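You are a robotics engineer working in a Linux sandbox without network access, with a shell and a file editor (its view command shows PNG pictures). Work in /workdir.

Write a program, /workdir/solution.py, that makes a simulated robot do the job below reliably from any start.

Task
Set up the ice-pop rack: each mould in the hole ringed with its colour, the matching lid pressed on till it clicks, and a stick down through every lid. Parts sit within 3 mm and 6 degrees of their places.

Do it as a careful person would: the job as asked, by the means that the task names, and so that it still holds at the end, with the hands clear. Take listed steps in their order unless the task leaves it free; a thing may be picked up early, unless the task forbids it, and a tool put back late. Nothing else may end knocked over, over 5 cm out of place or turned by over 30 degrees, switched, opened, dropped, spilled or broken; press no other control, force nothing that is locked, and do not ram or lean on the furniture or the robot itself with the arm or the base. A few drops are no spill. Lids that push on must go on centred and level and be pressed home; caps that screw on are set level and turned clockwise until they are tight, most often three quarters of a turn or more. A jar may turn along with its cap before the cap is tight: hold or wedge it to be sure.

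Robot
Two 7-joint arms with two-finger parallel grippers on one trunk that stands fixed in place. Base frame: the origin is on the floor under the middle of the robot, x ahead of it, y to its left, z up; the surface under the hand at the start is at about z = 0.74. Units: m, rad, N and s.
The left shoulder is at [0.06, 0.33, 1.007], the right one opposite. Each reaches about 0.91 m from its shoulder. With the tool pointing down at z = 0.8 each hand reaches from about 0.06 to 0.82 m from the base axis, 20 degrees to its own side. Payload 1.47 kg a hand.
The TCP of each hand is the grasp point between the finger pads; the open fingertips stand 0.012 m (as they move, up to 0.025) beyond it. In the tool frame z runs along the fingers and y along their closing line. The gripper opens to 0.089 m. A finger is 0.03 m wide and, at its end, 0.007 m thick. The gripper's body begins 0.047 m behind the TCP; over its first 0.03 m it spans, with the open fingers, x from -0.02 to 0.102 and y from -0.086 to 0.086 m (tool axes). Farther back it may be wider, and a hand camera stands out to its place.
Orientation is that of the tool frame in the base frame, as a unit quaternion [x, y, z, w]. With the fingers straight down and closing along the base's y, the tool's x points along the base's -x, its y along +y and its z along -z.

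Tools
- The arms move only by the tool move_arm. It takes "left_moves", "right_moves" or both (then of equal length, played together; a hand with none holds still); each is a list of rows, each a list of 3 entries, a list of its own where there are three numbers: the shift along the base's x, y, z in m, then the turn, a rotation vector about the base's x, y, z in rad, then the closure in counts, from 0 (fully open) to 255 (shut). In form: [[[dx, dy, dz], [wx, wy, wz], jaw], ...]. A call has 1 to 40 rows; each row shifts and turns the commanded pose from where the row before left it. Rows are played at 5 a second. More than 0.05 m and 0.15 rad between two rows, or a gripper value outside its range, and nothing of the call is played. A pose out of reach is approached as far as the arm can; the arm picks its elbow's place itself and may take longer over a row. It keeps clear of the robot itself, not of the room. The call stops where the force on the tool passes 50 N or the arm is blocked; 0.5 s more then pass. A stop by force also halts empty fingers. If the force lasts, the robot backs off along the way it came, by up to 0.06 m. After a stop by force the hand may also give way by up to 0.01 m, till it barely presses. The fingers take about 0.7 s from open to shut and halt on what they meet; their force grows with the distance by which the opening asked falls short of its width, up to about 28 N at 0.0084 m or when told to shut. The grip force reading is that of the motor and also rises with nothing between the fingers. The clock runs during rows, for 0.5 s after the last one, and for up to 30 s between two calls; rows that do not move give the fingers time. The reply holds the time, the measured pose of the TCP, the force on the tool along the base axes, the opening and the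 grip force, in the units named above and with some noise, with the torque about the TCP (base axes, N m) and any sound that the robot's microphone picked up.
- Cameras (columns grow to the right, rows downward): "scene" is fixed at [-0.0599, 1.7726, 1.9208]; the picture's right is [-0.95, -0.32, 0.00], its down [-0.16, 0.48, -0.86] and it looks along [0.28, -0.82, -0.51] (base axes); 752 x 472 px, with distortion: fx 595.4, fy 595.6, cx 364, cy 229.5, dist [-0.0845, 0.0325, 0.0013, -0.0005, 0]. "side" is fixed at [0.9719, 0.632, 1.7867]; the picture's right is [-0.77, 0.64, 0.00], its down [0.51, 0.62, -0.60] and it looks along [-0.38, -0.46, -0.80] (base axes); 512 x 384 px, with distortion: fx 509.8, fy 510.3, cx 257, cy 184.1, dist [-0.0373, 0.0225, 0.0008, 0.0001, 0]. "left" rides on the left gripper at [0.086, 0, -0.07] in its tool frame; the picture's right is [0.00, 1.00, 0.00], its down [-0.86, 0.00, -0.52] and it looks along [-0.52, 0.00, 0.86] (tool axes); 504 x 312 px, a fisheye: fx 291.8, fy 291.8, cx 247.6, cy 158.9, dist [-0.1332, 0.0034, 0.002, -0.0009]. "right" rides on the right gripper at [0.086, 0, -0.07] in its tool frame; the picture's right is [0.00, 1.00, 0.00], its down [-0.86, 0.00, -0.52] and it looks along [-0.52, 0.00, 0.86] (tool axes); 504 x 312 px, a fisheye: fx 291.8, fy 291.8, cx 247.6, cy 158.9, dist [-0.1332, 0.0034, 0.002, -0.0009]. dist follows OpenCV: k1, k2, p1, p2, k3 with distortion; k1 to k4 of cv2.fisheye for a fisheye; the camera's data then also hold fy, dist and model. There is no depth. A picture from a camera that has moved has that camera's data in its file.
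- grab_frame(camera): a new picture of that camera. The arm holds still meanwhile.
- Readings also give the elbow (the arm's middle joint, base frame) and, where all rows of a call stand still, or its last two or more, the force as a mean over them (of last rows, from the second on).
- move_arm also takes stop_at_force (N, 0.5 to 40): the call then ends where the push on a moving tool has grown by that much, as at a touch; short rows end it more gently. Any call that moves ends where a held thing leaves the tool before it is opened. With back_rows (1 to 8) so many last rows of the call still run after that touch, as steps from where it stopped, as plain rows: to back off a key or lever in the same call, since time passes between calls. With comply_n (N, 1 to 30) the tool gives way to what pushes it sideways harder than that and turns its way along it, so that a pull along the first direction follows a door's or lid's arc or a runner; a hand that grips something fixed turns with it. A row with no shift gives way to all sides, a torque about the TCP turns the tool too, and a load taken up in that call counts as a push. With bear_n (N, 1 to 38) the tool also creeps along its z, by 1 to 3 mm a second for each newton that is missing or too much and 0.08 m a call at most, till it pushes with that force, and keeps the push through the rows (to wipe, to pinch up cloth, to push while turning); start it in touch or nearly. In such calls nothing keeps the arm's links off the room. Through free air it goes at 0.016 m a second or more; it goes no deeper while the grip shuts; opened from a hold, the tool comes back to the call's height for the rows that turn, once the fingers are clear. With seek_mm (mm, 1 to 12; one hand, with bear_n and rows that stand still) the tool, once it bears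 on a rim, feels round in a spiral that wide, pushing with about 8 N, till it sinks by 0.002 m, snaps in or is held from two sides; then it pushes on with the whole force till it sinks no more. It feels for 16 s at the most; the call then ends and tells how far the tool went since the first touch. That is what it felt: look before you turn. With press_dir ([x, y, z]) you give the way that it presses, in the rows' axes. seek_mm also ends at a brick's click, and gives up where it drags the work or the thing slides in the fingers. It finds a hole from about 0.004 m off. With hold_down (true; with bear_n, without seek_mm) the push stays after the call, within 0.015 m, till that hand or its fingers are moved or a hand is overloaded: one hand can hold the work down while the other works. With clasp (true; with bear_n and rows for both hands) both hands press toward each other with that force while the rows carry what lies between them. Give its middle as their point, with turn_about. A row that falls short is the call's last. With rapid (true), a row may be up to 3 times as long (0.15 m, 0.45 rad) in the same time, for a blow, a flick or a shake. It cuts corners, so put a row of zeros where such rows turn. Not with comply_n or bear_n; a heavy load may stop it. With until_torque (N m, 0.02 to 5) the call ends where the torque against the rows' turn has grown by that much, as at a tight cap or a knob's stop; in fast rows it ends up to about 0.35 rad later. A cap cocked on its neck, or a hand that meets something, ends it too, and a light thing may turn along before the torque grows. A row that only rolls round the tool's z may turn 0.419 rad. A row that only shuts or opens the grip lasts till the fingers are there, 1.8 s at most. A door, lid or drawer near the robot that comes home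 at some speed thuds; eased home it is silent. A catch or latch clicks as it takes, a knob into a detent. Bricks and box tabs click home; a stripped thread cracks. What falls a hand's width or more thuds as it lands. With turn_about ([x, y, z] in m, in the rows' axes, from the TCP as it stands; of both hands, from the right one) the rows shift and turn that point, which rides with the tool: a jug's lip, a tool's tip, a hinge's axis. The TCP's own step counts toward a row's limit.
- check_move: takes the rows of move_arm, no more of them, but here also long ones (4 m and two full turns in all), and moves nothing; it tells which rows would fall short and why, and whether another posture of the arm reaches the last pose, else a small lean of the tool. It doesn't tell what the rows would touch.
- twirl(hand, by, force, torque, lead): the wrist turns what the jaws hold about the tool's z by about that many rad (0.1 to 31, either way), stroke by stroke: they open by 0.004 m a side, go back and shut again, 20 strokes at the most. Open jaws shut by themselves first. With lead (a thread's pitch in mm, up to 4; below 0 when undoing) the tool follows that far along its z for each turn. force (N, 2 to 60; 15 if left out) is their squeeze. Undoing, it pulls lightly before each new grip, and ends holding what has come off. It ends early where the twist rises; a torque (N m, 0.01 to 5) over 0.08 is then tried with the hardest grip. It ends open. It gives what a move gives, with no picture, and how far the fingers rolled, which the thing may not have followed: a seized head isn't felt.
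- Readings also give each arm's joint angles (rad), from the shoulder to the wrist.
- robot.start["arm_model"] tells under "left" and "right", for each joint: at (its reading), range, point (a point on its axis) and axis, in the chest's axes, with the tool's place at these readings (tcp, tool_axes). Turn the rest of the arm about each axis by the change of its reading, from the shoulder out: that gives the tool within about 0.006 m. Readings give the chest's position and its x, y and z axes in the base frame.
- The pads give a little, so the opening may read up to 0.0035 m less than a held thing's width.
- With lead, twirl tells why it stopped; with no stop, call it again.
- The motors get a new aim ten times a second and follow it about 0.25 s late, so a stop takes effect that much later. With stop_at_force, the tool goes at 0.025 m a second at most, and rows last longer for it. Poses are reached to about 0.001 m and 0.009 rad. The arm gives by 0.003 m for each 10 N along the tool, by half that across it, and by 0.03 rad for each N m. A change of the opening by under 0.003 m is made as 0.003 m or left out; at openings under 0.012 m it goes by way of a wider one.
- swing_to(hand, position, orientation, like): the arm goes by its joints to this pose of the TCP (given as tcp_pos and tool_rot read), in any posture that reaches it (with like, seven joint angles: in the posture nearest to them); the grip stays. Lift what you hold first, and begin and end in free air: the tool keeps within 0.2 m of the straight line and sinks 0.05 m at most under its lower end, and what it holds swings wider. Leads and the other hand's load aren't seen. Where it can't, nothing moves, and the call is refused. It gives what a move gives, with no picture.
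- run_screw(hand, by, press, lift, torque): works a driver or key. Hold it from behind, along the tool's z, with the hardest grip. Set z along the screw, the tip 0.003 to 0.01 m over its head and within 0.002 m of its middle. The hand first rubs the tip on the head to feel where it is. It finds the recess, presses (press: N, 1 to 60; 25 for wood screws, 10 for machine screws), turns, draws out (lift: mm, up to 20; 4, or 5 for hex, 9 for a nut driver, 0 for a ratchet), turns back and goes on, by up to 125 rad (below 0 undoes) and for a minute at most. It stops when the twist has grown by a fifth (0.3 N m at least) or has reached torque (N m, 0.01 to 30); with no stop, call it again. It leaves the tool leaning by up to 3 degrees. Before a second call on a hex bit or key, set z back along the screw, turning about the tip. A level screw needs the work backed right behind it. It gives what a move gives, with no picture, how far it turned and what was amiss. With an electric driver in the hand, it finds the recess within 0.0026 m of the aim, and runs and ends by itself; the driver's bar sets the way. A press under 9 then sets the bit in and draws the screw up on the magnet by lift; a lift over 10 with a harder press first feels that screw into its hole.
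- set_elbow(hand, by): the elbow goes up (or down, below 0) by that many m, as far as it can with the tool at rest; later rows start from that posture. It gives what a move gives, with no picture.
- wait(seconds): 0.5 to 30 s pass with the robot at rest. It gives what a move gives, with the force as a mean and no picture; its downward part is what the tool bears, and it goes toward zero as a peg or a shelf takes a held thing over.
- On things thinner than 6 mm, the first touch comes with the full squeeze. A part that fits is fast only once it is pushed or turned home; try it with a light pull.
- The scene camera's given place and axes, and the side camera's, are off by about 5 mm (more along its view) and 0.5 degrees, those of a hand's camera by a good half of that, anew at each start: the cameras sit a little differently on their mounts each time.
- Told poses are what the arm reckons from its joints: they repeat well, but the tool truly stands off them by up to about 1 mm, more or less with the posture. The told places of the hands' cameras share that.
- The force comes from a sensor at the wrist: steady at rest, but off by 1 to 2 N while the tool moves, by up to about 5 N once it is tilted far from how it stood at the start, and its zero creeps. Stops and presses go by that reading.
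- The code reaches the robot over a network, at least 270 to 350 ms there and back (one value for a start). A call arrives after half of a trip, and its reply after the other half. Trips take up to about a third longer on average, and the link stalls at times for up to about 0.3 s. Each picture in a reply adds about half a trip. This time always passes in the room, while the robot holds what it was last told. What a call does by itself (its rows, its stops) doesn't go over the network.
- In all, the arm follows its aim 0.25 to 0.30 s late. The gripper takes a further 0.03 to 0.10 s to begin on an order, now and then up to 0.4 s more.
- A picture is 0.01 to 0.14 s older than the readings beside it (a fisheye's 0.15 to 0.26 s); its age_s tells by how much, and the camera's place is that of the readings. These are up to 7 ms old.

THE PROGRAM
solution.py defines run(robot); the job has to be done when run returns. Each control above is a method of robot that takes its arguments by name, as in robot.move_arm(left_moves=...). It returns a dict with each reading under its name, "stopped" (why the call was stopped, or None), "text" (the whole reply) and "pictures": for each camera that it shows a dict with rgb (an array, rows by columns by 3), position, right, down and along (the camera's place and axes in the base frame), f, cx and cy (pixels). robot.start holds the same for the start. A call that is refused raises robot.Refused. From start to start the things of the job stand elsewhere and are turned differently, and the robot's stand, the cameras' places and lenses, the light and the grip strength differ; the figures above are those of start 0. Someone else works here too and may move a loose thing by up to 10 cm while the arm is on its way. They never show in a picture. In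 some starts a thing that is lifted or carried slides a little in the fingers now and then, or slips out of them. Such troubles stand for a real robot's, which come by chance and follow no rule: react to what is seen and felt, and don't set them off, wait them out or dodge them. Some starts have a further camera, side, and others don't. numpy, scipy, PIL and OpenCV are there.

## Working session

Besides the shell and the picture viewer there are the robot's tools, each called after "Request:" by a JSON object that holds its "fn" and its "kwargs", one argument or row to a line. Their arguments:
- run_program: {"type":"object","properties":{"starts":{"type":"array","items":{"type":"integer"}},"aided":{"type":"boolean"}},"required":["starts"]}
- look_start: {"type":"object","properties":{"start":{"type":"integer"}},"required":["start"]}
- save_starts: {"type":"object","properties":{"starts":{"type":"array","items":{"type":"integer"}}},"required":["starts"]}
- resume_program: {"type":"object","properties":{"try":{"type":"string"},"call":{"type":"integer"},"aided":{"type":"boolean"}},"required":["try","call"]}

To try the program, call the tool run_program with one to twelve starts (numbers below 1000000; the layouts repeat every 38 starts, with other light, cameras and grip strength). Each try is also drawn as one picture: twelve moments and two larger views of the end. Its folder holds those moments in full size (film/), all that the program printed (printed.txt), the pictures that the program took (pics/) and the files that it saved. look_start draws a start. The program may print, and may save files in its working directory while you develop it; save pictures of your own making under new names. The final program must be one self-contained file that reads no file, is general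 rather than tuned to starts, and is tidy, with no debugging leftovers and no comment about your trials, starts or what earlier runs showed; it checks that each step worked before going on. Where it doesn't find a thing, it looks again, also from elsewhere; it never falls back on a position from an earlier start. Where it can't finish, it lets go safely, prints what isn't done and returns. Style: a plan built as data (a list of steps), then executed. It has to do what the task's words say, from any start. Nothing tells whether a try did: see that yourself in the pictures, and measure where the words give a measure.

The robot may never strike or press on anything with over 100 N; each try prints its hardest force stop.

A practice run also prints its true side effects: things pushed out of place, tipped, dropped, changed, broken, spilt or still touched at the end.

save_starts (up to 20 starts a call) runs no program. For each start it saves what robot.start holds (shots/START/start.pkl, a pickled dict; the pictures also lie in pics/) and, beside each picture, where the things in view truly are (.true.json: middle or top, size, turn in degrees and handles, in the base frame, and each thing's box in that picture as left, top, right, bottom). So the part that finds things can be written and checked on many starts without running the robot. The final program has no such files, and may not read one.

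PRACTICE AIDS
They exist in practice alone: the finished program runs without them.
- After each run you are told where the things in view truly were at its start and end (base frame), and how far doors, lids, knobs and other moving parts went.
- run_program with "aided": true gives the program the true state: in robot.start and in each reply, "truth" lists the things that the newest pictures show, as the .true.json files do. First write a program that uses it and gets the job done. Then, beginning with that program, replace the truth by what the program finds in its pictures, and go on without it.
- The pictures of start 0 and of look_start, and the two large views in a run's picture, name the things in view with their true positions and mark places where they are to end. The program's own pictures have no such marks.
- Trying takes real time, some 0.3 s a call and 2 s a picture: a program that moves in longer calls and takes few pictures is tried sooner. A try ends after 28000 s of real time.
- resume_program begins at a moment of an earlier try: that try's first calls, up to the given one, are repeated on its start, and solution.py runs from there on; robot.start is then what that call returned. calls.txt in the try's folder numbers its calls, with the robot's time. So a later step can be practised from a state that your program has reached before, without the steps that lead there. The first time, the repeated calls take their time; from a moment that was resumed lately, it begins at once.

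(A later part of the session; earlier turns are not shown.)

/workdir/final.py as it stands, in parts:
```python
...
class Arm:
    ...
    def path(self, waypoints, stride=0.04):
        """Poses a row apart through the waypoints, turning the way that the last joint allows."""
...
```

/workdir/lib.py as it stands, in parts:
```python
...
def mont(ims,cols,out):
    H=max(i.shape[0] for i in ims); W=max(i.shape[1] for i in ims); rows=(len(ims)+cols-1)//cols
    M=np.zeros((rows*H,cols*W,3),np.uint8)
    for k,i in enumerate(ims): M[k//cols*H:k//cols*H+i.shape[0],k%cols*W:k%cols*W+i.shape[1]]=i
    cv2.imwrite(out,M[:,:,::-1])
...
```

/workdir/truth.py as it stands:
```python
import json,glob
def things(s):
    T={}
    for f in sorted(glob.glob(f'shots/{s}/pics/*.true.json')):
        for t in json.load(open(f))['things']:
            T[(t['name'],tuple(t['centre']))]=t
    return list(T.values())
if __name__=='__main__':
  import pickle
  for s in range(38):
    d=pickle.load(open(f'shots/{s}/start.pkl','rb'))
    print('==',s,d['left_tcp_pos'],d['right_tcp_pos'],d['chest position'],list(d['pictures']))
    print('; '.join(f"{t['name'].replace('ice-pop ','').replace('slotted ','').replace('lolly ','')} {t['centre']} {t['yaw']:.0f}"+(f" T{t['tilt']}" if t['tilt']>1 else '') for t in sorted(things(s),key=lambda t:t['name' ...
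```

Request:
{"fn": "run_program", "kwargs": {
  "starts": [153,154,155,156,157,158,159,160,161,162,163,164],
  "aided": false
}}

```text
start 153: the program ran to its end; ended at 968 s after 417 calls; force stops 0; side effects: none; picture: runs/039_start153/film.png
truly, at the start (base frame, m): ice-pop rack middle [0.477, -0.033, 0.77], turned 88.0 degrees; red ice-pop mould middle [0.786, -0.406, 0.777], turned 149.0 degrees; lolly stick middle [0.672, 0.273, 0.807], turned -90.0 degrees; yellow ice-pop mould middle [0.463, 0.164, 0.777], turned -28.0 degrees; lolly stick middle [0.672, 0.239, 0.807], turned -90.0 degrees; green ice-pop mould middle [0.391, -0.426, 0.777], turned -10.0 degrees; lolly stick middle [0.672, 0.205, 0.807], turned -90.0 degrees; purple ice-pop mould middle [0.709, 0.087, 0.777], turned 73.0 degrees; lolly stick middle [0.672, -0.263, 0.807], turned -90.0 degrees; white ice-pop mould middle [0.58, -0.275, 0.777], turned -161.0 degrees; lolly stick middle [0.672, -0.297, 0.807], turned -90.0 degrees; orange ice-pop mould middle [0.75, 0.277, 0.777], turned -4.0 degrees; lolly stick middle [0.672, -0.331, 0.807], turned -90.0 degrees; red slotted lid middle [0.474, 0.269, 0.749], turned 138.0 degrees; yellow slotted lid middle [0.478, -0.242, 0.749], turned 162.0 degrees; green slotted lid middle [0.499, -0.38, 0.749], turned 83.0 degrees
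truly, at the end (base frame, m): ice-pop rack middle [0.477, -0.033, 0.77], turned 88.0 degrees; red ice-pop mould middle [0.429, -0.111, 0.787], turned -155.0 degrees; lolly stick middle [0.507, -0.114, 0.81], turned -92.0 degrees; yellow ice-pop mould middle [0.431, -0.032, 0.787], turned -48.0 degrees; lolly stick middle [0.429, -0.111, 0.81], turned -92.0 degrees; green ice-pop mould middle [0.434, 0.048, 0.787], turned 43.0 degrees; lolly stick middle [0.432, -0.032, 0.81], turned -93.0 degrees; purple ice-pop mould middle [0.508, -0.114, 0.787], turned 42.0 degrees; lolly stick middle [0.434, 0.047, 0.81], turned -91.0 degrees; white ice-pop mould middle [0.511, -0.035, 0.787], turned -162.0 degrees; lolly stick middle [0.514, 0.046, 0.81], turned -93.0 degrees; orange ice-pop mould middle [0.514, 0.046, 0.787], turned -31.0 degrees; lolly stick middle [0.511, -0.034, 0.81], turned -92.0 degrees; red slotted lid middle [0.429, -0.111, 0.825], turned 88.0 degrees; yellow slotted lid middle [0.431, -0.032, 0.825], turned -92.0 degrees; green slotted lid middle [0.434, 0.048, 0.825], turned 88.0 degrees

start 154: the program ran to its end; ended at 1243 s after 496 calls; force stops 0; side effects: none; picture: runs/039_start154/film.png
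truly, at the start (base frame, m): ice-pop rack middle [0.435, -0.07, 0.77], turned -106.0 degrees; red ice-pop mould middle [0.73, -0.314, 0.777], turned 34.0 degrees; lolly stick middle [0.672, 0.273, 0.807], turned -90.0 degrees; yellow ice-pop mould middle [0.647, 0.121, 0.777], turned 118.0 degrees; lolly stick middle [0.672, 0.239, 0.807], turned -90.0 degrees; green ice-pop mould middle [0.624, -0.29, 0.777], turned -113.0 degrees; lolly stick middle [0.672, 0.205, 0.807], turned -90.0 degrees; purple ice-pop mould middle [0.578, 0.243, 0.777], turned -38.0 degrees; lolly stick middle [0.672, -0.263, 0.807], turned -90.0 degrees; white ice-pop mould middle [0.403, -0.281, 0.777], turned 48.0 degrees; lolly stick middle [0.672, -0.297, 0.807], turned -90.0 degrees; orange ice-pop mould middle [0.584, 0.364, 0.777], turned 98.0 degrees; lolly stick middle [0.672, -0.331, 0.807], turned -90.0 degrees; red slotted lid middle [0.353, 0.181, 0.749], turned 30.0 degrees; yellow slotted lid middle [0.404, -0.483, 0.749], turned 72.0 degrees; green slotted lid middle [0.706, -0.163, 0.749], turned -98.0 degrees
truly, at the end (base frame, m): ice-pop rack middle [0.435, -0.07, 0.77], turned -106.0 degrees; red ice-pop mould middle [0.501, -0.005, 0.787], turned 58.0 degrees; lolly stick middle [0.381, -0.138, 0.81], turned -105.0 degrees; yellow ice-pop mould middle [0.48, -0.082, 0.787], turned 104.0 degrees; lolly stick middle [0.48, -0.082, 0.81], turned -105.0 degrees; green ice-pop mould middle [0.458, -0.158, 0.787], turned -80.0 degrees; lolly stick middle [0.458, -0.158, 0.81], turned -104.0 degrees; purple ice-pop mould middle [0.424, 0.017, 0.787], turned -44.0 degrees; lolly stick middle [0.424, 0.017, 0.81], turned -104.0 degrees; white ice-pop mould middle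 [0.402, -0.06, 0.787], turned 77.0 degrees; lolly stick middle [0.501, -0.004, 0.81], turned -105.0 degrees; orange ice-pop mould middle [0.381, -0.137, 0.787], turned 30.0 degrees; lolly stick middle [0.402, -0.06, 0.81], turned -102.0 degrees; red slotted lid middle [0.501, -0.005, 0.825], turned 75.0 degrees; yellow slotted lid middle [0.48, -0.082, 0.825], turned 75.0 degrees; green slotted lid middle [0.458, -0.158, 0.825], turned -104.0 degrees
purple lid: the purple lid slipped out of the fingers; looking again
yellow stick: the wood stick slipped out of the fingers; looking again

start 155: the program ran to its end; ended at 916 s after 403 calls; force stops 0; side effects: none; picture: runs/039_start155/film.png
truly, at the start (base frame, m): ice-pop rack middle [0.534, -0.022, 0.77], turned 3.0 degrees; red ice-pop mould middle [0.537, -0.169, 0.777], turned 86.0 degrees; lolly stick middle [0.672, 0.273, 0.807], turned -90.0 degrees; yellow ice-pop mould middle [0.643, 0.139, 0.777], turned 112.0 degrees; lolly stick middle [0.672, 0.239, 0.807], turned -90.0 degrees; green ice-pop mould middle [0.303, -0.144, 0.777], turned -133.0 degrees; lolly stick middle [0.672, 0.205, 0.807], turned -90.0 degrees; purple ice-pop mould middle [0.538, 0.393, 0.777], turned -131.0 degrees; lolly stick middle [0.672, -0.263, 0.807], turned -90.0 degrees; white ice-pop mould middle [0.679, -0.207, 0.777], turned -42.0 degrees; lolly stick middle [0.672, -0.297, 0.807], turned -90.0 degrees; orange ice-pop mould middle [0.576, 0.305, 0.777], turned -21.0 degrees; lolly stick middle [0.672, -0.331, 0.807], turned -90.0 degrees; red slotted lid middle [0.393, 0.251, 0.749], turned -127.0 degrees; yellow slotted lid middle [0.404, -0.276, 0.749], turned 35.0 degrees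; green slotted lid middle [0.621, -0.454, 0.749], turned -31.0 degrees
truly, at the end (base frame, m): ice-pop rack middle [0.534, -0.022, 0.77], turned 3.0 degrees; red ice-pop mould middle [0.452, 0.02, 0.787], turned 95.0 degrees; lolly stick middle [0.455, -0.06, 0.81], turned 4.0 degrees; yellow ice-pop mould middle [0.533, 0.024, 0.787], turned 63.0 degrees; lolly stick middle [0.533, 0.024, 0.81], turned 0.0 degrees; green ice-pop mould middle [0.613, 0.028, 0.787], turned -96.0 degrees; lolly stick middle [0.612, 0.028, 0.81], turned 3.0 degrees; purple ice-pop mould middle [0.455, -0.06, 0.787], turned -169.0 degrees; lolly stick middle [0.452, 0.02, 0.81], turned -175.0 degrees; white ice-pop mould middle [0.535, -0.056, 0.787], turned -27.0 degrees; lolly stick middle [0.616, -0.053, 0.81], turned -179.0 degrees; orange ice-pop mould middle [0.616, -0.053, 0.787], turned -75.0 degrees; lolly stick middle [0.535, -0.056, 0.81], turned 3.0 degrees; red slotted lid middle [0.452, 0.02, 0.825], turned -175.0 degrees; yellow slotted lid middle [0.533, 0.024, 0.825], turned 2.0 degrees; green slotted lid middle [0.613, 0.028, 0.825], turned 3.0 degrees

start 156: the program ran to its end; ended at 1009 s after 438 calls; force stops 0; side effects: none; picture: runs/039_start156/film.png
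truly, at the start (base frame, m): ice-pop rack middle [0.458, -0.026, 0.77], turned 179.0 degrees; red ice-pop mould middle [0.697, -0.075, 0.777], turned -17.0 degrees; lolly stick middle [0.672, 0.273, 0.807], turned -90.0 degrees; yellow ice-pop mould middle [0.672, 0.006, 0.777], turned 3.0 degrees; lolly stick middle [0.672, 0.239, 0.807], turned -90.0 degrees; green ice-pop mould middle [0.603, -0.168, 0.777], turned 81.0 degrees; lolly stick middle [0.672, 0.205, 0.807], turned -90.0 degrees; purple ice-pop mould middle [0.55, 0.291, 0.777], turned 107.0 degrees; lolly stick middle [0.672, -0.263, 0.807], turned -90.0 degrees; white ice-pop mould middle [0.786, -0.283, 0.777], turned 29.0 degrees; lolly stick middle [0.672, -0.297, 0.807], turned -90.0 degrees; orange ice-pop mould middle [0.426, 0.259, 0.777], turned -103.0 degrees; lolly stick middle [0.672, -0.331, 0.807], turned -90.0 degrees; red slotted lid middle [0.616, 0.417, 0.749], turned 161.0 degrees; yellow slotted lid middle [0.347, -0.25, 0.749], turned 52.0 degrees; green slotted lid middle [0.555, -0.309, 0.749], turned 42.0 degrees
truly, at the end (base frame, m): ice-pop rack middle [0.458, -0.026, 0.77], turned 179.0 degrees; red ice-pop mould middle [0.537, -0.072, 0.787], turned -3.0 degrees; lolly stick middle [0.538, 0.007, 0.81], turned 1.0 degrees; yellow ice-pop mould middle [0.458, -0.071, 0.787], turned -10.0 degrees; lolly stick middle [0.458, 0.008, 0.81], turned -1.0 degrees; green ice-pop mould middle [0.378, -0.071, 0.787], turned 121.0 degrees; lolly stick middle [0.378, 0.009, 0.81], turned -1.0 degrees; purple ice-pop mould middle [0.538, 0.007, 0.787], turned 72.0 degrees; lolly stick middle [0.379, -0.071, 0.81], turned 180.0 degrees; white ice-pop mould middle [0.458,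 0.008, 0.787], turned 72.0 degrees; lolly stick middle [0.458, -0.072, 0.81], turned 179.0 degrees; orange ice-pop mould middle [0.378, 0.009, 0.787], turned -136.0 degrees; lolly stick middle [0.537, -0.072, 0.81], turned 4.0 degrees; red slotted lid middle [0.537, -0.072, 0.825], turned -177.0 degrees; yellow slotted lid middle [0.458, -0.071, 0.825], turned -1.0 degrees; green slotted lid middle [0.378, -0.071, 0.825], turned 0.0 degrees
green lid: the green lid is not where it was; looking again

start 157: the program ran to its end; ended at 996 s after 436 calls; force stops 0; side effects: none; picture: runs/039_start157/film.png
truly, at the start (base frame, m): ice-pop rack middle [0.62, -0.06, 0.77], turned -94.0 degrees; red ice-pop mould middle [0.482, -0.224, 0.777], turned -97.0 degrees; lolly stick middle [0.722, 0.223, 0.807], turned -90.0 degrees; yellow ice-pop mould middle [0.787, 0.14, 0.777], turned 178.0 degrees; lolly stick middle [0.722, 0.189, 0.807], turned -90.0 degrees; green ice-pop mould middle [0.791, -0.274, 0.777], turned 3.0 degrees; lolly stick middle [0.722, 0.155, 0.807], turned -90.0 degrees; purple ice-pop mould middle [0.761, 0.3, 0.777], turned 89.0 degrees; lolly stick middle [0.722, -0.313, 0.807], turned -90.0 degrees; white ice-pop mould middle [0.775, -0.161, 0.777], turned 115.0 degrees; lolly stick middle [0.722, -0.347, 0.807], turned -90.0 degrees; orange ice-pop mould middle [0.779, 0.007, 0.777], turned -40.0 degrees; lolly stick middle [0.722, -0.381, 0.807], turned -90.0 degrees; red slotted lid middle [0.441, -0.097, 0.749], turned 10.0 degrees; yellow slotted lid middle [0.625, -0.349, 0.749], turned -29.0 degrees; green slotted lid middle [0.592, -0.244, 0.749], turned -129.0 degrees
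truly, at the end (base frame, m): ice-pop rack middle [0.62, -0.06, 0.77], turned -94.0 degrees; red ice-pop mould middle [0.672, 0.017, 0.787], turned -94.0 degrees; lolly stick middle [0.592, 0.023, 0.81], turned -94.0 degrees; yellow ice-pop mould middle [0.666, -0.064, 0.787], turned 132.0 degrees; lolly stick middle [0.586, -0.058, 0.81], turned -95.0 degrees; green ice-pop mould middle [0.661, -0.144, 0.787], turned 21.0 degrees; lolly stick middle [0.673, 0.017, 0.81], turned -94.0 degrees; purple ice-pop mould middle [0.592, 0.023, 0.787], turned 21.0 degrees; lolly stick middle [0.581, -0.137, 0.81], turned -92.0 degrees; white ice-pop mould middle [0.586, -0.058, 0.787], turned 145.0 degrees; lolly stick middle [0.666, -0.064, 0.81], turned 86.0 degrees; orange ice-pop mould middle [0.581, -0.137, 0.787], turned -71.0 degrees; lolly stick middle [0.661, -0.144, 0.81], turned 87.0 degrees; red slotted lid middle [0.672, 0.017, 0.825], turned 86.0 degrees; yellow slotted lid middle [0.666, -0.064, 0.825], turned 86.0 degrees; green slotted lid middle [0.661, -0.144, 0.825], turned -93.0 degrees
green mould: the green mould is not where it was; looking again

start 158: the program ran to its end; ended at 1032 s after 432 calls; force stops 0; side effects: none; picture: runs/039_start158/film.png
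truly, at the start (base frame, m): ice-pop rack middle [0.619, -0.05, 0.77], turned -169.0 degrees; red ice-pop mould middle [0.544, -0.512, 0.777], turned 23.0 degrees; lolly stick middle [0.672, 0.273, 0.807], turned -90.0 degrees; yellow ice-pop mould middle [0.397, 0.105, 0.777], turned 77.0 degrees; lolly stick middle [0.672, 0.239, 0.807], turned -90.0 degrees; green ice-pop mould middle [0.774, -0.303, 0.777], turned 92.0 degrees; lolly stick middle [0.672, 0.205, 0.807], turned -90.0 degrees; purple ice-pop mould middle [0.714, 0.258, 0.777], turned -98.0 degrees; lolly stick middle [0.672, -0.263, 0.807], turned -90.0 degrees; white ice-pop mould middle [0.288, -0.125, 0.777], turned -109.0 degrees; lolly stick middle [0.672, -0.297, 0.807], turned -90.0 degrees; orange ice-pop mould middle [0.311, 0.105, 0.777], turned -95.0 degrees; lolly stick middle [0.672, -0.331, 0.807], turned -90.0 degrees; red slotted lid middle [0.541, 0.322, 0.749], turned 99.0 degrees; yellow slotted lid middle [0.579, -0.207, 0.749], turned 107.0 degrees; green slotted lid middle [0.446, -0.237, 0.749], turned 165.0 degrees
truly, at the end (base frame, m): ice-pop rack middle [0.619, -0.05, 0.77], turned -169.0 degrees; red ice-pop mould middle [0.706, -0.079, 0.787], turned 69.0 degrees; lolly stick middle [0.691, -0.001, 0.81], turned 9.0 degrees; yellow ice-pop mould middle [0.628, -0.095, 0.787], turned 60.0 degrees; lolly stick middle [0.612, -0.016, 0.81], turned 12.0 degrees; green ice-pop mould middle [0.549, -0.109, 0.787], turned 115.0 degrees; lolly stick middle [0.534, -0.031, 0.81], turned 11.0 degrees; purple ice-pop mould middle [0.691, -0.001, 0.787], turned -144.0 degrees; lolly stick middle [0.549, -0.109, 0.81], turned -171.0 degrees; white ice-pop mould middle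 [0.612, -0.016, 0.787], turned -68.0 degrees; lolly stick middle [0.628, -0.096, 0.81], turned -169.0 degrees; orange ice-pop mould middle [0.534, -0.031, 0.787], turned -100.0 degrees; lolly stick middle [0.706, -0.079, 0.81], turned -170.0 degrees; red slotted lid middle [0.706, -0.079, 0.825], turned 10.0 degrees; yellow slotted lid middle [0.628, -0.095, 0.825], turned -169.0 degrees; green slotted lid middle [0.549, -0.109, 0.825], turned -171.0 degrees

start 159: the program ran to its end; ended at 962 s after 429 calls; force stops 0; side effects: none; picture: runs/039_start159/film.png
truly, at the start (base frame, m): ice-pop rack middle [0.463, -0.128, 0.77], turned -14.0 degrees; red ice-pop mould middle [0.595, -0.296, 0.777], turned -99.0 degrees; lolly stick middle [0.722, 0.173, 0.807], turned -90.0 degrees; yellow ice-pop mould middle [0.472, 0.083, 0.777], turned -179.0 degrees; lolly stick middle [0.722, 0.139, 0.807], turned -90.0 degrees; green ice-pop mould middle [0.678, -0.241, 0.777], turned -104.0 degrees; lolly stick middle [0.722, 0.105, 0.807], turned -90.0 degrees; purple ice-pop mould middle [0.686, 0.008, 0.777], turned 60.0 degrees; lolly stick middle [0.722, -0.363, 0.807], turned -90.0 degrees; white ice-pop mould middle [0.512, -0.36, 0.777], turned -156.0 degrees; lolly stick middle [0.722, -0.397, 0.807], turned -90.0 degrees; orange ice-pop mould middle [0.774, 0.077, 0.777], turned -107.0 degrees; lolly stick middle [0.722, -0.431, 0.807], turned -90.0 degrees; red slotted lid middle [0.63, 0.122, 0.749], turned 23.0 degrees; yellow slotted lid middle [0.811, -0.434, 0.749], turned -58.0 degrees; green slotted lid middle [0.744, -0.103, 0.749], turned -161.0 degrees
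truly, at the end (base frame, m): ice-pop rack middle [0.463, -0.128, 0.77], turned -14.0 degrees; red ice-pop mould middle [0.395, -0.064, 0.787], turned -67.0 degrees; lolly stick middle [0.552, -0.102, 0.81], turned -15.0 degrees; yellow ice-pop mould middle [0.473, -0.084, 0.787], turned 171.0 degrees; lolly stick middle [0.473, -0.084, 0.81], turned -13.0 degrees; green ice-pop mould middle [0.552, -0.103, 0.787], turned -81.0 degrees; lolly stick middle [0.377, -0.142, 0.81], turned -12.0 degrees; purple ice-pop mould middle [0.377, -0.142, 0.787], turned 16.0 degrees; lolly stick middle [0.454, -0.162, 0.81], turned -14.0 degrees; white ice-pop mould middle [0.454, -0.161, 0.787], turned -121.0 degrees; lolly stick middle [0.532, -0.181, 0.81], turned -12.0 degrees; orange ice-pop mould middle [0.532, -0.18, 0.787], turned -148.0 degrees; lolly stick middle [0.395, -0.063, 0.81], turned -14.0 degrees; red slotted lid middle [0.395, -0.064, 0.825], turned -15.0 degrees; yellow slotted lid middle [0.473, -0.084, 0.825], turned -13.0 degrees; green slotted lid middle [0.552, -0.103, 0.825], turned 165.0 degrees

start 160: the program ran to its end; ended at 1377 s after 565 calls; force stops 0; side effects: none; picture: runs/039_start160/film.png
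truly, at the start (base frame, m): ice-pop rack middle [0.621, -0.028, 0.77], turned 24.0 degrees; red ice-pop mould middle [0.497, -0.302, 0.777], turned 113.0 degrees; lolly stick middle [0.672, 0.273, 0.807], turned -90.0 degrees; yellow ice-pop mould middle [0.643, 0.42, 0.777], turned -91.0 degrees; lolly stick middle [0.672, 0.239, 0.807], turned -90.0 degrees; green ice-pop mould middle [0.724, -0.372, 0.777], turned -151.0 degrees; lolly stick middle [0.672, 0.205, 0.807], turned -90.0 degrees; purple ice-pop mould middle [0.804, 0.213, 0.777], turned 37.0 degrees; lolly stick middle [0.672, -0.263, 0.807], turned -90.0 degrees; white ice-pop mould middle [0.404, 0.003, 0.777], turned -50.0 degrees; lolly stick middle [0.672, -0.297, 0.807], turned -90.0 degrees; orange ice-pop mould middle [0.667, 0.333, 0.777], turned 45.0 degrees; lolly stick middle [0.672, -0.331, 0.807], turned -90.0 degrees; red slotted lid middle [0.726, 0.186, 0.749], turned -177.0 degrees; yellow slotted lid middle [0.554, -0.413, 0.749], turned -133.0 degrees; green slotted lid middle [0.593, -0.219, 0.749], turned -60.0 degrees
truly, at the end (base frame, m): ice-pop rack middle [0.621, -0.028, 0.77], turned 24.0 degrees; red ice-pop mould middle [0.529, -0.018, 0.787], turned 153.0 degrees; lolly stick middle [0.561, -0.091, 0.81], turned 23.0 degrees; yellow ice-pop mould middle [0.602, 0.014, 0.787], turned -115.0 degrees; lolly stick middle [0.529, -0.019, 0.81], turned 23.0 degrees; green ice-pop mould middle [0.676, 0.046, 0.787], turned -108.0 degrees; lolly stick middle [0.676, 0.046, 0.81], turned 23.0 degrees; purple ice-pop mould middle [0.561, -0.091, 0.787], turned 25.0 degrees; lolly stick middle [0.603, 0.014, 0.81], turned -156.0 degrees; white ice-pop mould middle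 [0.635, -0.06, 0.787], turned -40.0 degrees; lolly stick middle [0.709, -0.028, 0.81], turned -157.0 degrees; orange ice-pop mould middle [0.709, -0.027, 0.787], turned 40.0 degrees; lolly stick middle [0.635, -0.06, 0.81], turned 24.0 degrees; red slotted lid middle [0.529, -0.018, 0.825], turned -156.0 degrees; yellow slotted lid middle [0.602, 0.014, 0.825], turned -156.0 degrees; green slotted lid middle [0.676, 0.046, 0.825], turned 23.0 degrees
green lid: the green lid slipped out of the fingers; looking again
green lid: the right arm does not get there; looking again
purple lid: the purple lid slipped out of the fingers; looking again

start 161: the program ran to its end; ended at 1168 s after 483 calls; force stops 1, the hardest at 50 N; side effects: none; picture: runs/039_start161/film.png
truly, at the start (base frame, m): ice-pop rack middle [0.457, 0.008, 0.77], turned -26.0 degrees; red ice-pop mould middle [0.539, -0.294, 0.777], turned 56.0 degrees; lolly stick middle [0.672, 0.323, 0.807], turned -90.0 degrees; yellow ice-pop mould middle [0.717, 0.114, 0.777], turned 67.0 degrees; lolly stick middle [0.672, 0.289, 0.807], turned -90.0 degrees; green ice-pop mould middle [0.537, -0.197, 0.777], turned -96.0 degrees; lolly stick middle [0.672, 0.255, 0.807], turned -90.0 degrees; purple ice-pop mould middle [0.806, 0.413, 0.777], turned 81.0 degrees; lolly stick middle [0.672, -0.213, 0.807], turned -90.0 degrees; white ice-pop mould middle [0.87, -0.29, 0.777], turned -80.0 degrees; lolly stick middle [0.672, -0.247, 0.807], turned -90.0 degrees; orange ice-pop mould middle [0.591, 0.359, 0.777], turned -105.0 degrees; lolly stick middle [0.672, -0.281, 0.807], turned -90.0 degrees; red slotted lid middle [0.343, 0.237, 0.749], turned -94.0 degrees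; yellow slotted lid middle [0.541, -0.416, 0.749], turned 50.0 degrees; green slotted lid middle [0.303, -0.208, 0.749], turned 89.0 degrees
truly, at the end (base frame, m): ice-pop rack middle [0.457, 0.008, 0.77], turned -26.0 degrees; red ice-pop mould middle [0.405, 0.084, 0.787], turned 95.0 degrees; lolly stick middle [0.406, 0.084, 0.81], turned -23.0 degrees; yellow ice-pop mould middle [0.477, 0.048, 0.787], turned 71.0 degrees; lolly stick middle [0.477, 0.048, 0.81], turned -28.0 degrees; green ice-pop mould middle [0.549, 0.014, 0.787], turned -79.0 degrees; lolly stick middle [0.55, 0.014, 0.81], turned -26.0 degrees; purple ice-pop mould middle [0.371, 0.012, 0.787], turned 17.0 degrees; lolly stick middle [0.515, -0.058, 0.81], turned 154.0 degrees; white ice-pop mould middle [0.442, -0.023, 0.787], turned 10.0 degrees; lolly stick middle [0.442, -0.023, 0.81], turned 155.0 degrees; orange ice-pop mould middle [0.515, -0.058, 0.787], turned 173.0 degrees; lolly stick middle [0.371, 0.011, 0.81], turned 157.0 degrees; red slotted lid middle [0.405, 0.084, 0.825], turned -24.0 degrees; yellow slotted lid middle [0.477, 0.048, 0.825], turned 153.0 degrees; green slotted lid middle [0.549, 0.014, 0.825], turned 153.0 degrees
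red mould: the red mould slipped out of the fingers; looking again
white lid: the white lid slipped out of the fingers; looking again

start 162: the program ran to its end; ended at 1533 s after 598 calls; force stops 0; side effects: none; picture: runs/039_start162/film.png
truly, at the start (base frame, m): ice-pop rack middle [0.56, 0.077, 0.77], turned -85.0 degrees; red ice-pop mould middle [0.769, -0.281, 0.777], turned 17.0 degrees; lolly stick middle [0.672, 0.373, 0.807], turned -90.0 degrees; yellow ice-pop mould middle [0.61, 0.455, 0.777], turned -89.0 degrees; lolly stick middle [0.672, 0.339, 0.807], turned -90.0 degrees; green ice-pop mould middle [0.609, -0.363, 0.777], turned 91.0 degrees; lolly stick middle [0.672, 0.305, 0.807], turned -90.0 degrees; purple ice-pop mould middle [0.717, 0.448, 0.777], turned -83.0 degrees; lolly stick middle [0.672, -0.163, 0.807], turned -90.0 degrees; white ice-pop mould middle [0.61, -0.112, 0.777], turned 62.0 degrees; lolly stick middle [0.672, -0.197, 0.807], turned -90.0 degrees; orange ice-pop mould middle [0.73, 0.238, 0.777], turned 177.0 degrees; lolly stick middle [0.672, -0.231, 0.807], turned -90.0 degrees; red slotted lid middle [0.467, 0.455, 0.749], turned -168.0 degrees; yellow slotted lid middle [0.743, -0.113, 0.749], turned 145.0 degrees; green slotted lid middle [0.381, -0.07, 0.749], turned 131.0 degrees
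truly, at the end (base frame, m): ice-pop rack middle [0.56, 0.077, 0.77], turned -85.0 degrees; red ice-pop mould middle [0.6, 0.16, 0.787], turned 71.0 degrees; lolly stick middle [0.531, -0.005, 0.81], turned -80.0 degrees; yellow ice-pop mould middle [0.606, 0.08, 0.787], turned -144.0 degrees; lolly stick middle [0.6, 0.16, 0.81], turned 95.0 degrees; green ice-pop mould middle [0.612, 0.001, 0.787], turned 134.0 degrees; lolly stick middle [0.606, 0.081, 0.81], turned -81.0 degrees; purple ice-pop mould middle [0.52, 0.154, 0.787], turned -129.0 degrees; lolly stick middle [0.526, 0.074, 0.81], turned 98.0 degrees; white ice-pop mould middle [0.527, 0.074, 0.787], turned 112.0 degrees; lolly stick middle [0.612, 0.0, 0.81], turned -85.0 degrees; orange ice-pop mould middle [0.532, -0.006, 0.787], turned 164.0 degrees; lolly stick middle [0.52, 0.154, 0.81], turned -81.0 degrees; red slotted lid middle [0.6, 0.16, 0.825], turned 95.0 degrees; yellow slotted lid middle [0.606, 0.08, 0.825], turned -81.0 degrees; green slotted lid middle [0.612, 0.001, 0.825], turned 95.0 degrees
yellow mould: the yellow mould is not where it was; looking again
green stick: the wood stick slipped out of the fingers; looking again
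green stick: the wood stick slipped out of the fingers; looking again
yellow stick: the wood stick slipped out of the fingers; looking again

start 163: the program ran to its end; ended at 1149 s after 471 calls; force stops 0; side effects: none; picture: runs/039_start163/film.png
truly, at the start (base frame, m): ice-pop rack middle [0.566, 0.02, 0.77], turned -90.0 degrees; red ice-pop mould middle [0.486, -0.471, 0.777], turned 145.0 degrees; lolly stick middle [0.672, 0.323, 0.807], turned -90.0 degrees; yellow ice-pop mould middle [0.426, -0.061, 0.777], turned -166.0 degrees; lolly stick middle [0.672, 0.289, 0.807], turned -90.0 degrees; green ice-pop mould middle [0.711, -0.39, 0.777], turned -15.0 degrees; lolly stick middle [0.672, 0.255, 0.807], turned -90.0 degrees; purple ice-pop mould middle [0.713, 0.139, 0.777], turned -52.0 degrees; lolly stick middle [0.672, -0.213, 0.807], turned -90.0 degrees; white ice-pop mould middle [0.454, -0.249, 0.777], turned 166.0 degrees; lolly stick middle [0.672, -0.247, 0.807], turned -90.0 degrees; orange ice-pop mould middle [0.449, 0.437, 0.777], turned -142.0 degrees; lolly stick middle [0.672, -0.281, 0.807], turned -90.0 degrees; red slotted lid middle [0.542, 0.312, 0.749], turned 122.0 degrees; yellow slotted lid middle [0.577, -0.365, 0.749], turned 140.0 degrees; green slotted lid middle [0.34, -0.042, 0.749], turned -106.0 degrees
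truly, at the end (base frame, m): ice-pop rack middle [0.561, 0.012, 0.77], turned -90.0 degrees; red ice-pop mould middle [0.605, 0.093, 0.787], turned -150.0 degrees; lolly stick middle [0.528, -0.068, 0.81], turned -86.0 degrees; yellow ice-pop mould middle [0.606, 0.013, 0.787], turned -164.0 degrees; lolly stick middle [0.605, 0.093, 0.81], turned -89.0 degrees; green ice-pop mould middle [0.607, -0.068, 0.787], turned 17.0 degrees; lolly stick middle [0.607, -0.067, 0.81], turned -89.0 degrees; purple ice-pop mould middle [0.526, 0.092, 0.787], turned -89.0 degrees; lolly stick middle [0.606, 0.013, 0.81], turned -95.0 degrees; white ice-pop mould middle [0.527, 0.012, 0.787], turned -168.0 degrees; lolly stick middle [0.527, 0.011, 0.81], turned -89.0 degrees; orange ice-pop mould middle [0.528, -0.068, 0.787], turned 162.0 degrees; lolly stick middle [0.525, 0.092, 0.81], turned -90.0 degrees; red slotted lid middle [0.605, 0.093, 0.825], turned -89.0 degrees; yellow slotted lid middle [0.606, 0.013, 0.825], turned 85.0 degrees; green slotted lid middle [0.607, -0.068, 0.825], turned -89.0 degrees
red lid: the red lid did not click; looking again

start 164: the program ran to its end; ended at 1058 s after 441 calls; force stops 0; side effects: none; picture: runs/039_start164/film.png
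truly, at the start (base frame, m): ice-pop rack middle [0.516, -0.044, 0.77], turned -89.0 degrees; red ice-pop mould middle [0.736, -0.375, 0.777], turned -118.0 degrees; lolly stick middle [0.672, 0.273, 0.807], turned -90.0 degrees; yellow ice-pop mould middle [0.871, 0.222, 0.777], turned 42.0 degrees; lolly stick middle [0.672, 0.239, 0.807], turned -90.0 degrees; green ice-pop mould middle [0.643, -0.464, 0.777], turned 58.0 degrees; lolly stick middle [0.672, 0.205, 0.807], turned -90.0 degrees; purple ice-pop mould middle [0.506, 0.268, 0.777], turned 93.0 degrees; lolly stick middle [0.672, -0.263, 0.807], turned -90.0 degrees; white ice-pop mould middle [0.591, -0.243, 0.777], turned -71.0 degrees; lolly stick middle [0.672, -0.297, 0.807], turned -90.0 degrees; orange ice-pop mould middle [0.574, 0.184, 0.777], turned 14.0 degrees; lolly stick middle [0.672, -0.331, 0.807], turned -90.0 degrees; red slotted lid middle [0.374, 0.121, 0.749], turned 138.0 degrees; yellow slotted lid middle [0.376, -0.262, 0.749], turned 48.0 degrees; green slotted lid middle [0.719, -0.049, 0.749], turned 171.0 degrees
truly, at the end (base frame, m): ice-pop rack middle [0.516, -0.044, 0.77], turned -89.0 degrees; red ice-pop mould middle [0.56, 0.037, 0.787], turned -73.0 degrees; lolly stick middle [0.485, -0.124, 0.81], turned -89.0 degrees; yellow ice-pop mould middle [0.562, -0.044, 0.787], turned -24.0 degrees; lolly stick middle [0.562, -0.043, 0.81], turned -90.0 degrees; green ice-pop mould middle [0.564, -0.123, 0.787], turned 90.0 degrees; lolly stick middle [0.564, -0.123, 0.81], turned -94.0 degrees; purple ice-pop mould middle [0.48, 0.036, 0.787], turned 71.0 degrees; lolly stick middle [0.56, 0.038, 0.81], turned -89.0 degrees; white ice-pop mould middle [0.482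, -0.044, 0.787], turned -45.0 degrees; lolly stick middle [0.482, -0.044, 0.81], turned -90.0 degrees; orange ice-pop mould middle [0.484, -0.124, 0.787], turned -7.0 degrees; lolly stick middle [0.481, 0.035, 0.81], turned 93.0 degrees; red slotted lid middle [0.56, 0.037, 0.825], turned 91.0 degrees; yellow slotted lid middle [0.562, -0.044, 0.825], turned 91.0 degrees; green slotted lid middle [0.564, -0.123, 0.825], turned 88.0 degrees
yellow lid: the yellow lid is not where it was; looking again
```

```bash
cd /workdir && cat fin.py && ls runs/039_start161 runs/039_start161/film && head -5 runs/039_start161/calls.txt && grep -n -i "force" runs/039_start161/calls.txt | head; for s in $(seq 153 164); do echo $s $(grep -c -i "click\|snap" runs/039_start$s/calls.txt) $(grep -c -i "thud" runs/039_start$s/calls.txt); done
```

```text
# last close views of each run, cropped round the rack, and the clicks heard
from lib import *
import re
ims=[]
for run in sys.argv[1:]:
    L=open(f'runs/{run}/log.txt').read().split('\n'); cur=None; clicks=[]; thuds=0
    for l in L:
        if l.startswith('PUT'): cur=l[4:]
        if l.startswith('PICK') and 'lid' in l.split('[')[0]:
            c=' '.join(l.split()[1:3]); clicks=[x for x in clicks if x!=c]
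        if 'HEARD' in l and re.search('HEARD.*(snap|click)',l): clicks.append(cur)
        thuds+='HEARD' in l and 'thud' in l
    print(run,'clicked',len(set(clicks)),'thuds',thuds,'last checks',[l.split()[-1][0] for l in L if 'shows_stick' in l][-6:],[l for l in L if l.startswith('PRINT not') or l.startswith('PRINT inter')])
    st,rec=pickle.load(open(f'runs/{run}/rec.pkl','rb'))
    f=sorted(glob.glob(f'runs/{run}/pics/*.png'),key=lambda f:int(os.path.basename(f).split('_')[0]))
    for g in f[-5],f[-2]:
        im=np.array(Image.open(g).convert('RGB'))[:240,62:442].copy(); cv2.putText(im,run[9:],(4,16),0,0.5,(255,255,0),1); ims.append(im)
mont(ims,4,'v/a.png')
runs/039_start161:
calls.txt
film
film.png
pics
printed.txt
solution.py

runs/039_start161/film:
00_0s.png
01_36s.png
02_103s.png
03_146s.png
04_203s.png
05_287s.png
06_360s.png
07_498s.png
08_705s.png
09_869s.png
10_1018s.png
11_1168s.png
1 5.4 s move_arm
2 7.1 s set_elbow
3 10.2 s move_arm
4 10.6 s grab_frame
5 15.5 s move_arm
153 0 0
154 0 0
155 0 0
156 0 0
157 0 0
158 0 0
159 0 0
160 0 0
161 0 0
162 0 0
163 0 0
164 0 0
```

View /workdir/runs/039_start161/film.png

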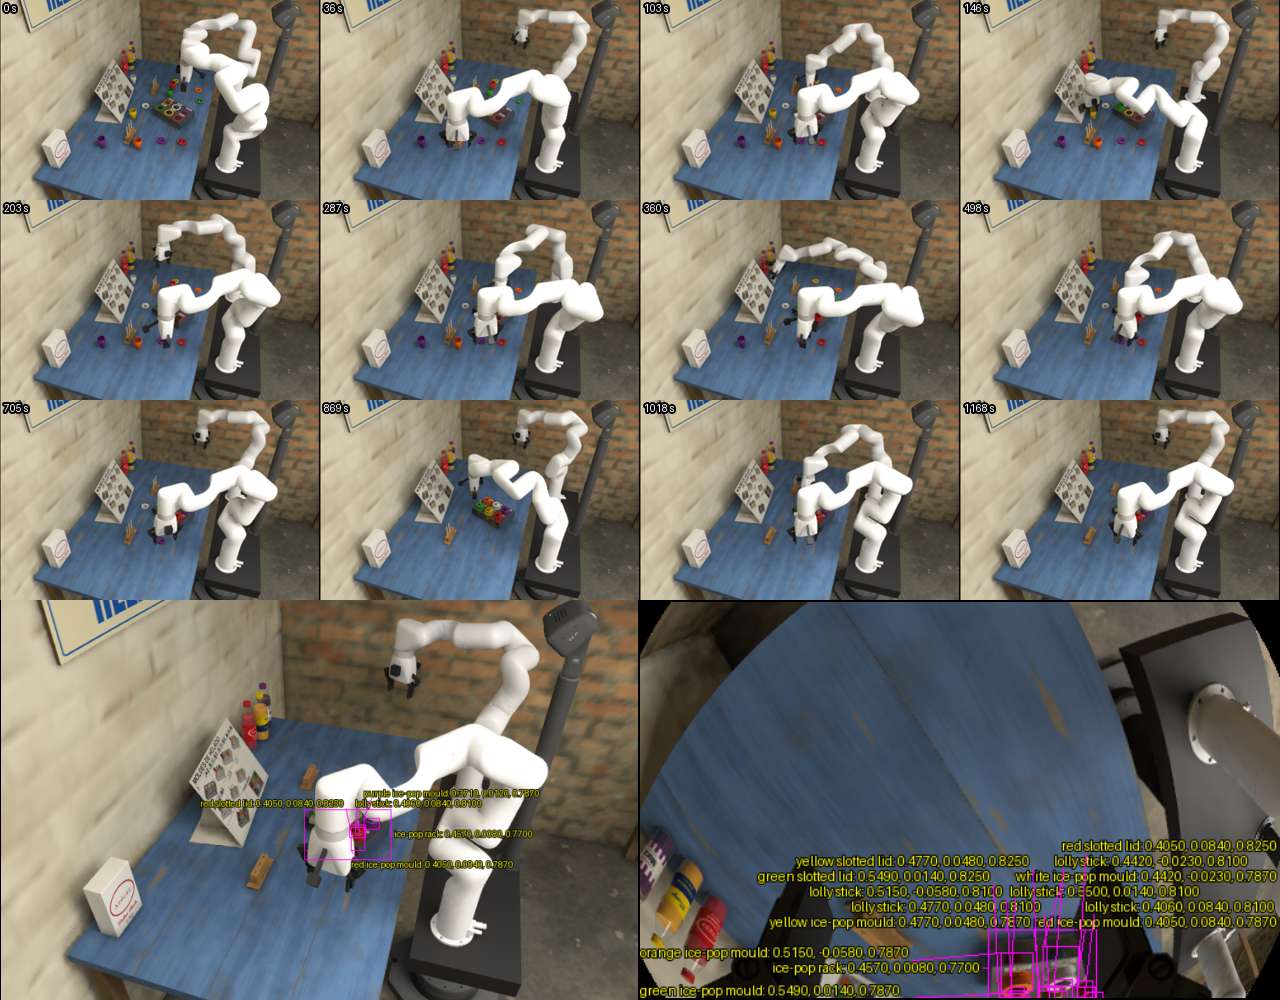

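```bash
cd /workdir && cat > fin2.py <<'E'
from lib import *
ims=[]
for run in sys.argv[1:]:
    f=sorted(glob.glob(f'runs/{run}/pics/*.png'),key=lambda f:int(os.path.basename(f).split('_')[0]))
    for g in f[-5],f[-2]:
        im=np.array(Image.open(g).convert('RGB'))[:240,62:442].copy(); cv2.putText(im,run[9:],(4,16),0,0.5,(255,255,0),1); ims.append(im)
mont(ims,4,'v/a.png')
E
python fin2.py $(for s in $(seq 153 164); do echo 039_start$s; done); cat runs/039_start161/printed.txt; awk '{print $4}' runs/039_start161/calls.txt | sort | uniq -c; awk 'NF>4' runs/039_start161/calls.txt | head
```

```text
red mould: the red mould slipped out of the fingers; looking again
white lid: the white lid slipped out of the fingers; looking again
      6 check_move
    118 grab_frame
    354 move_arm
      4 set_elbow
      1 swing_to
```

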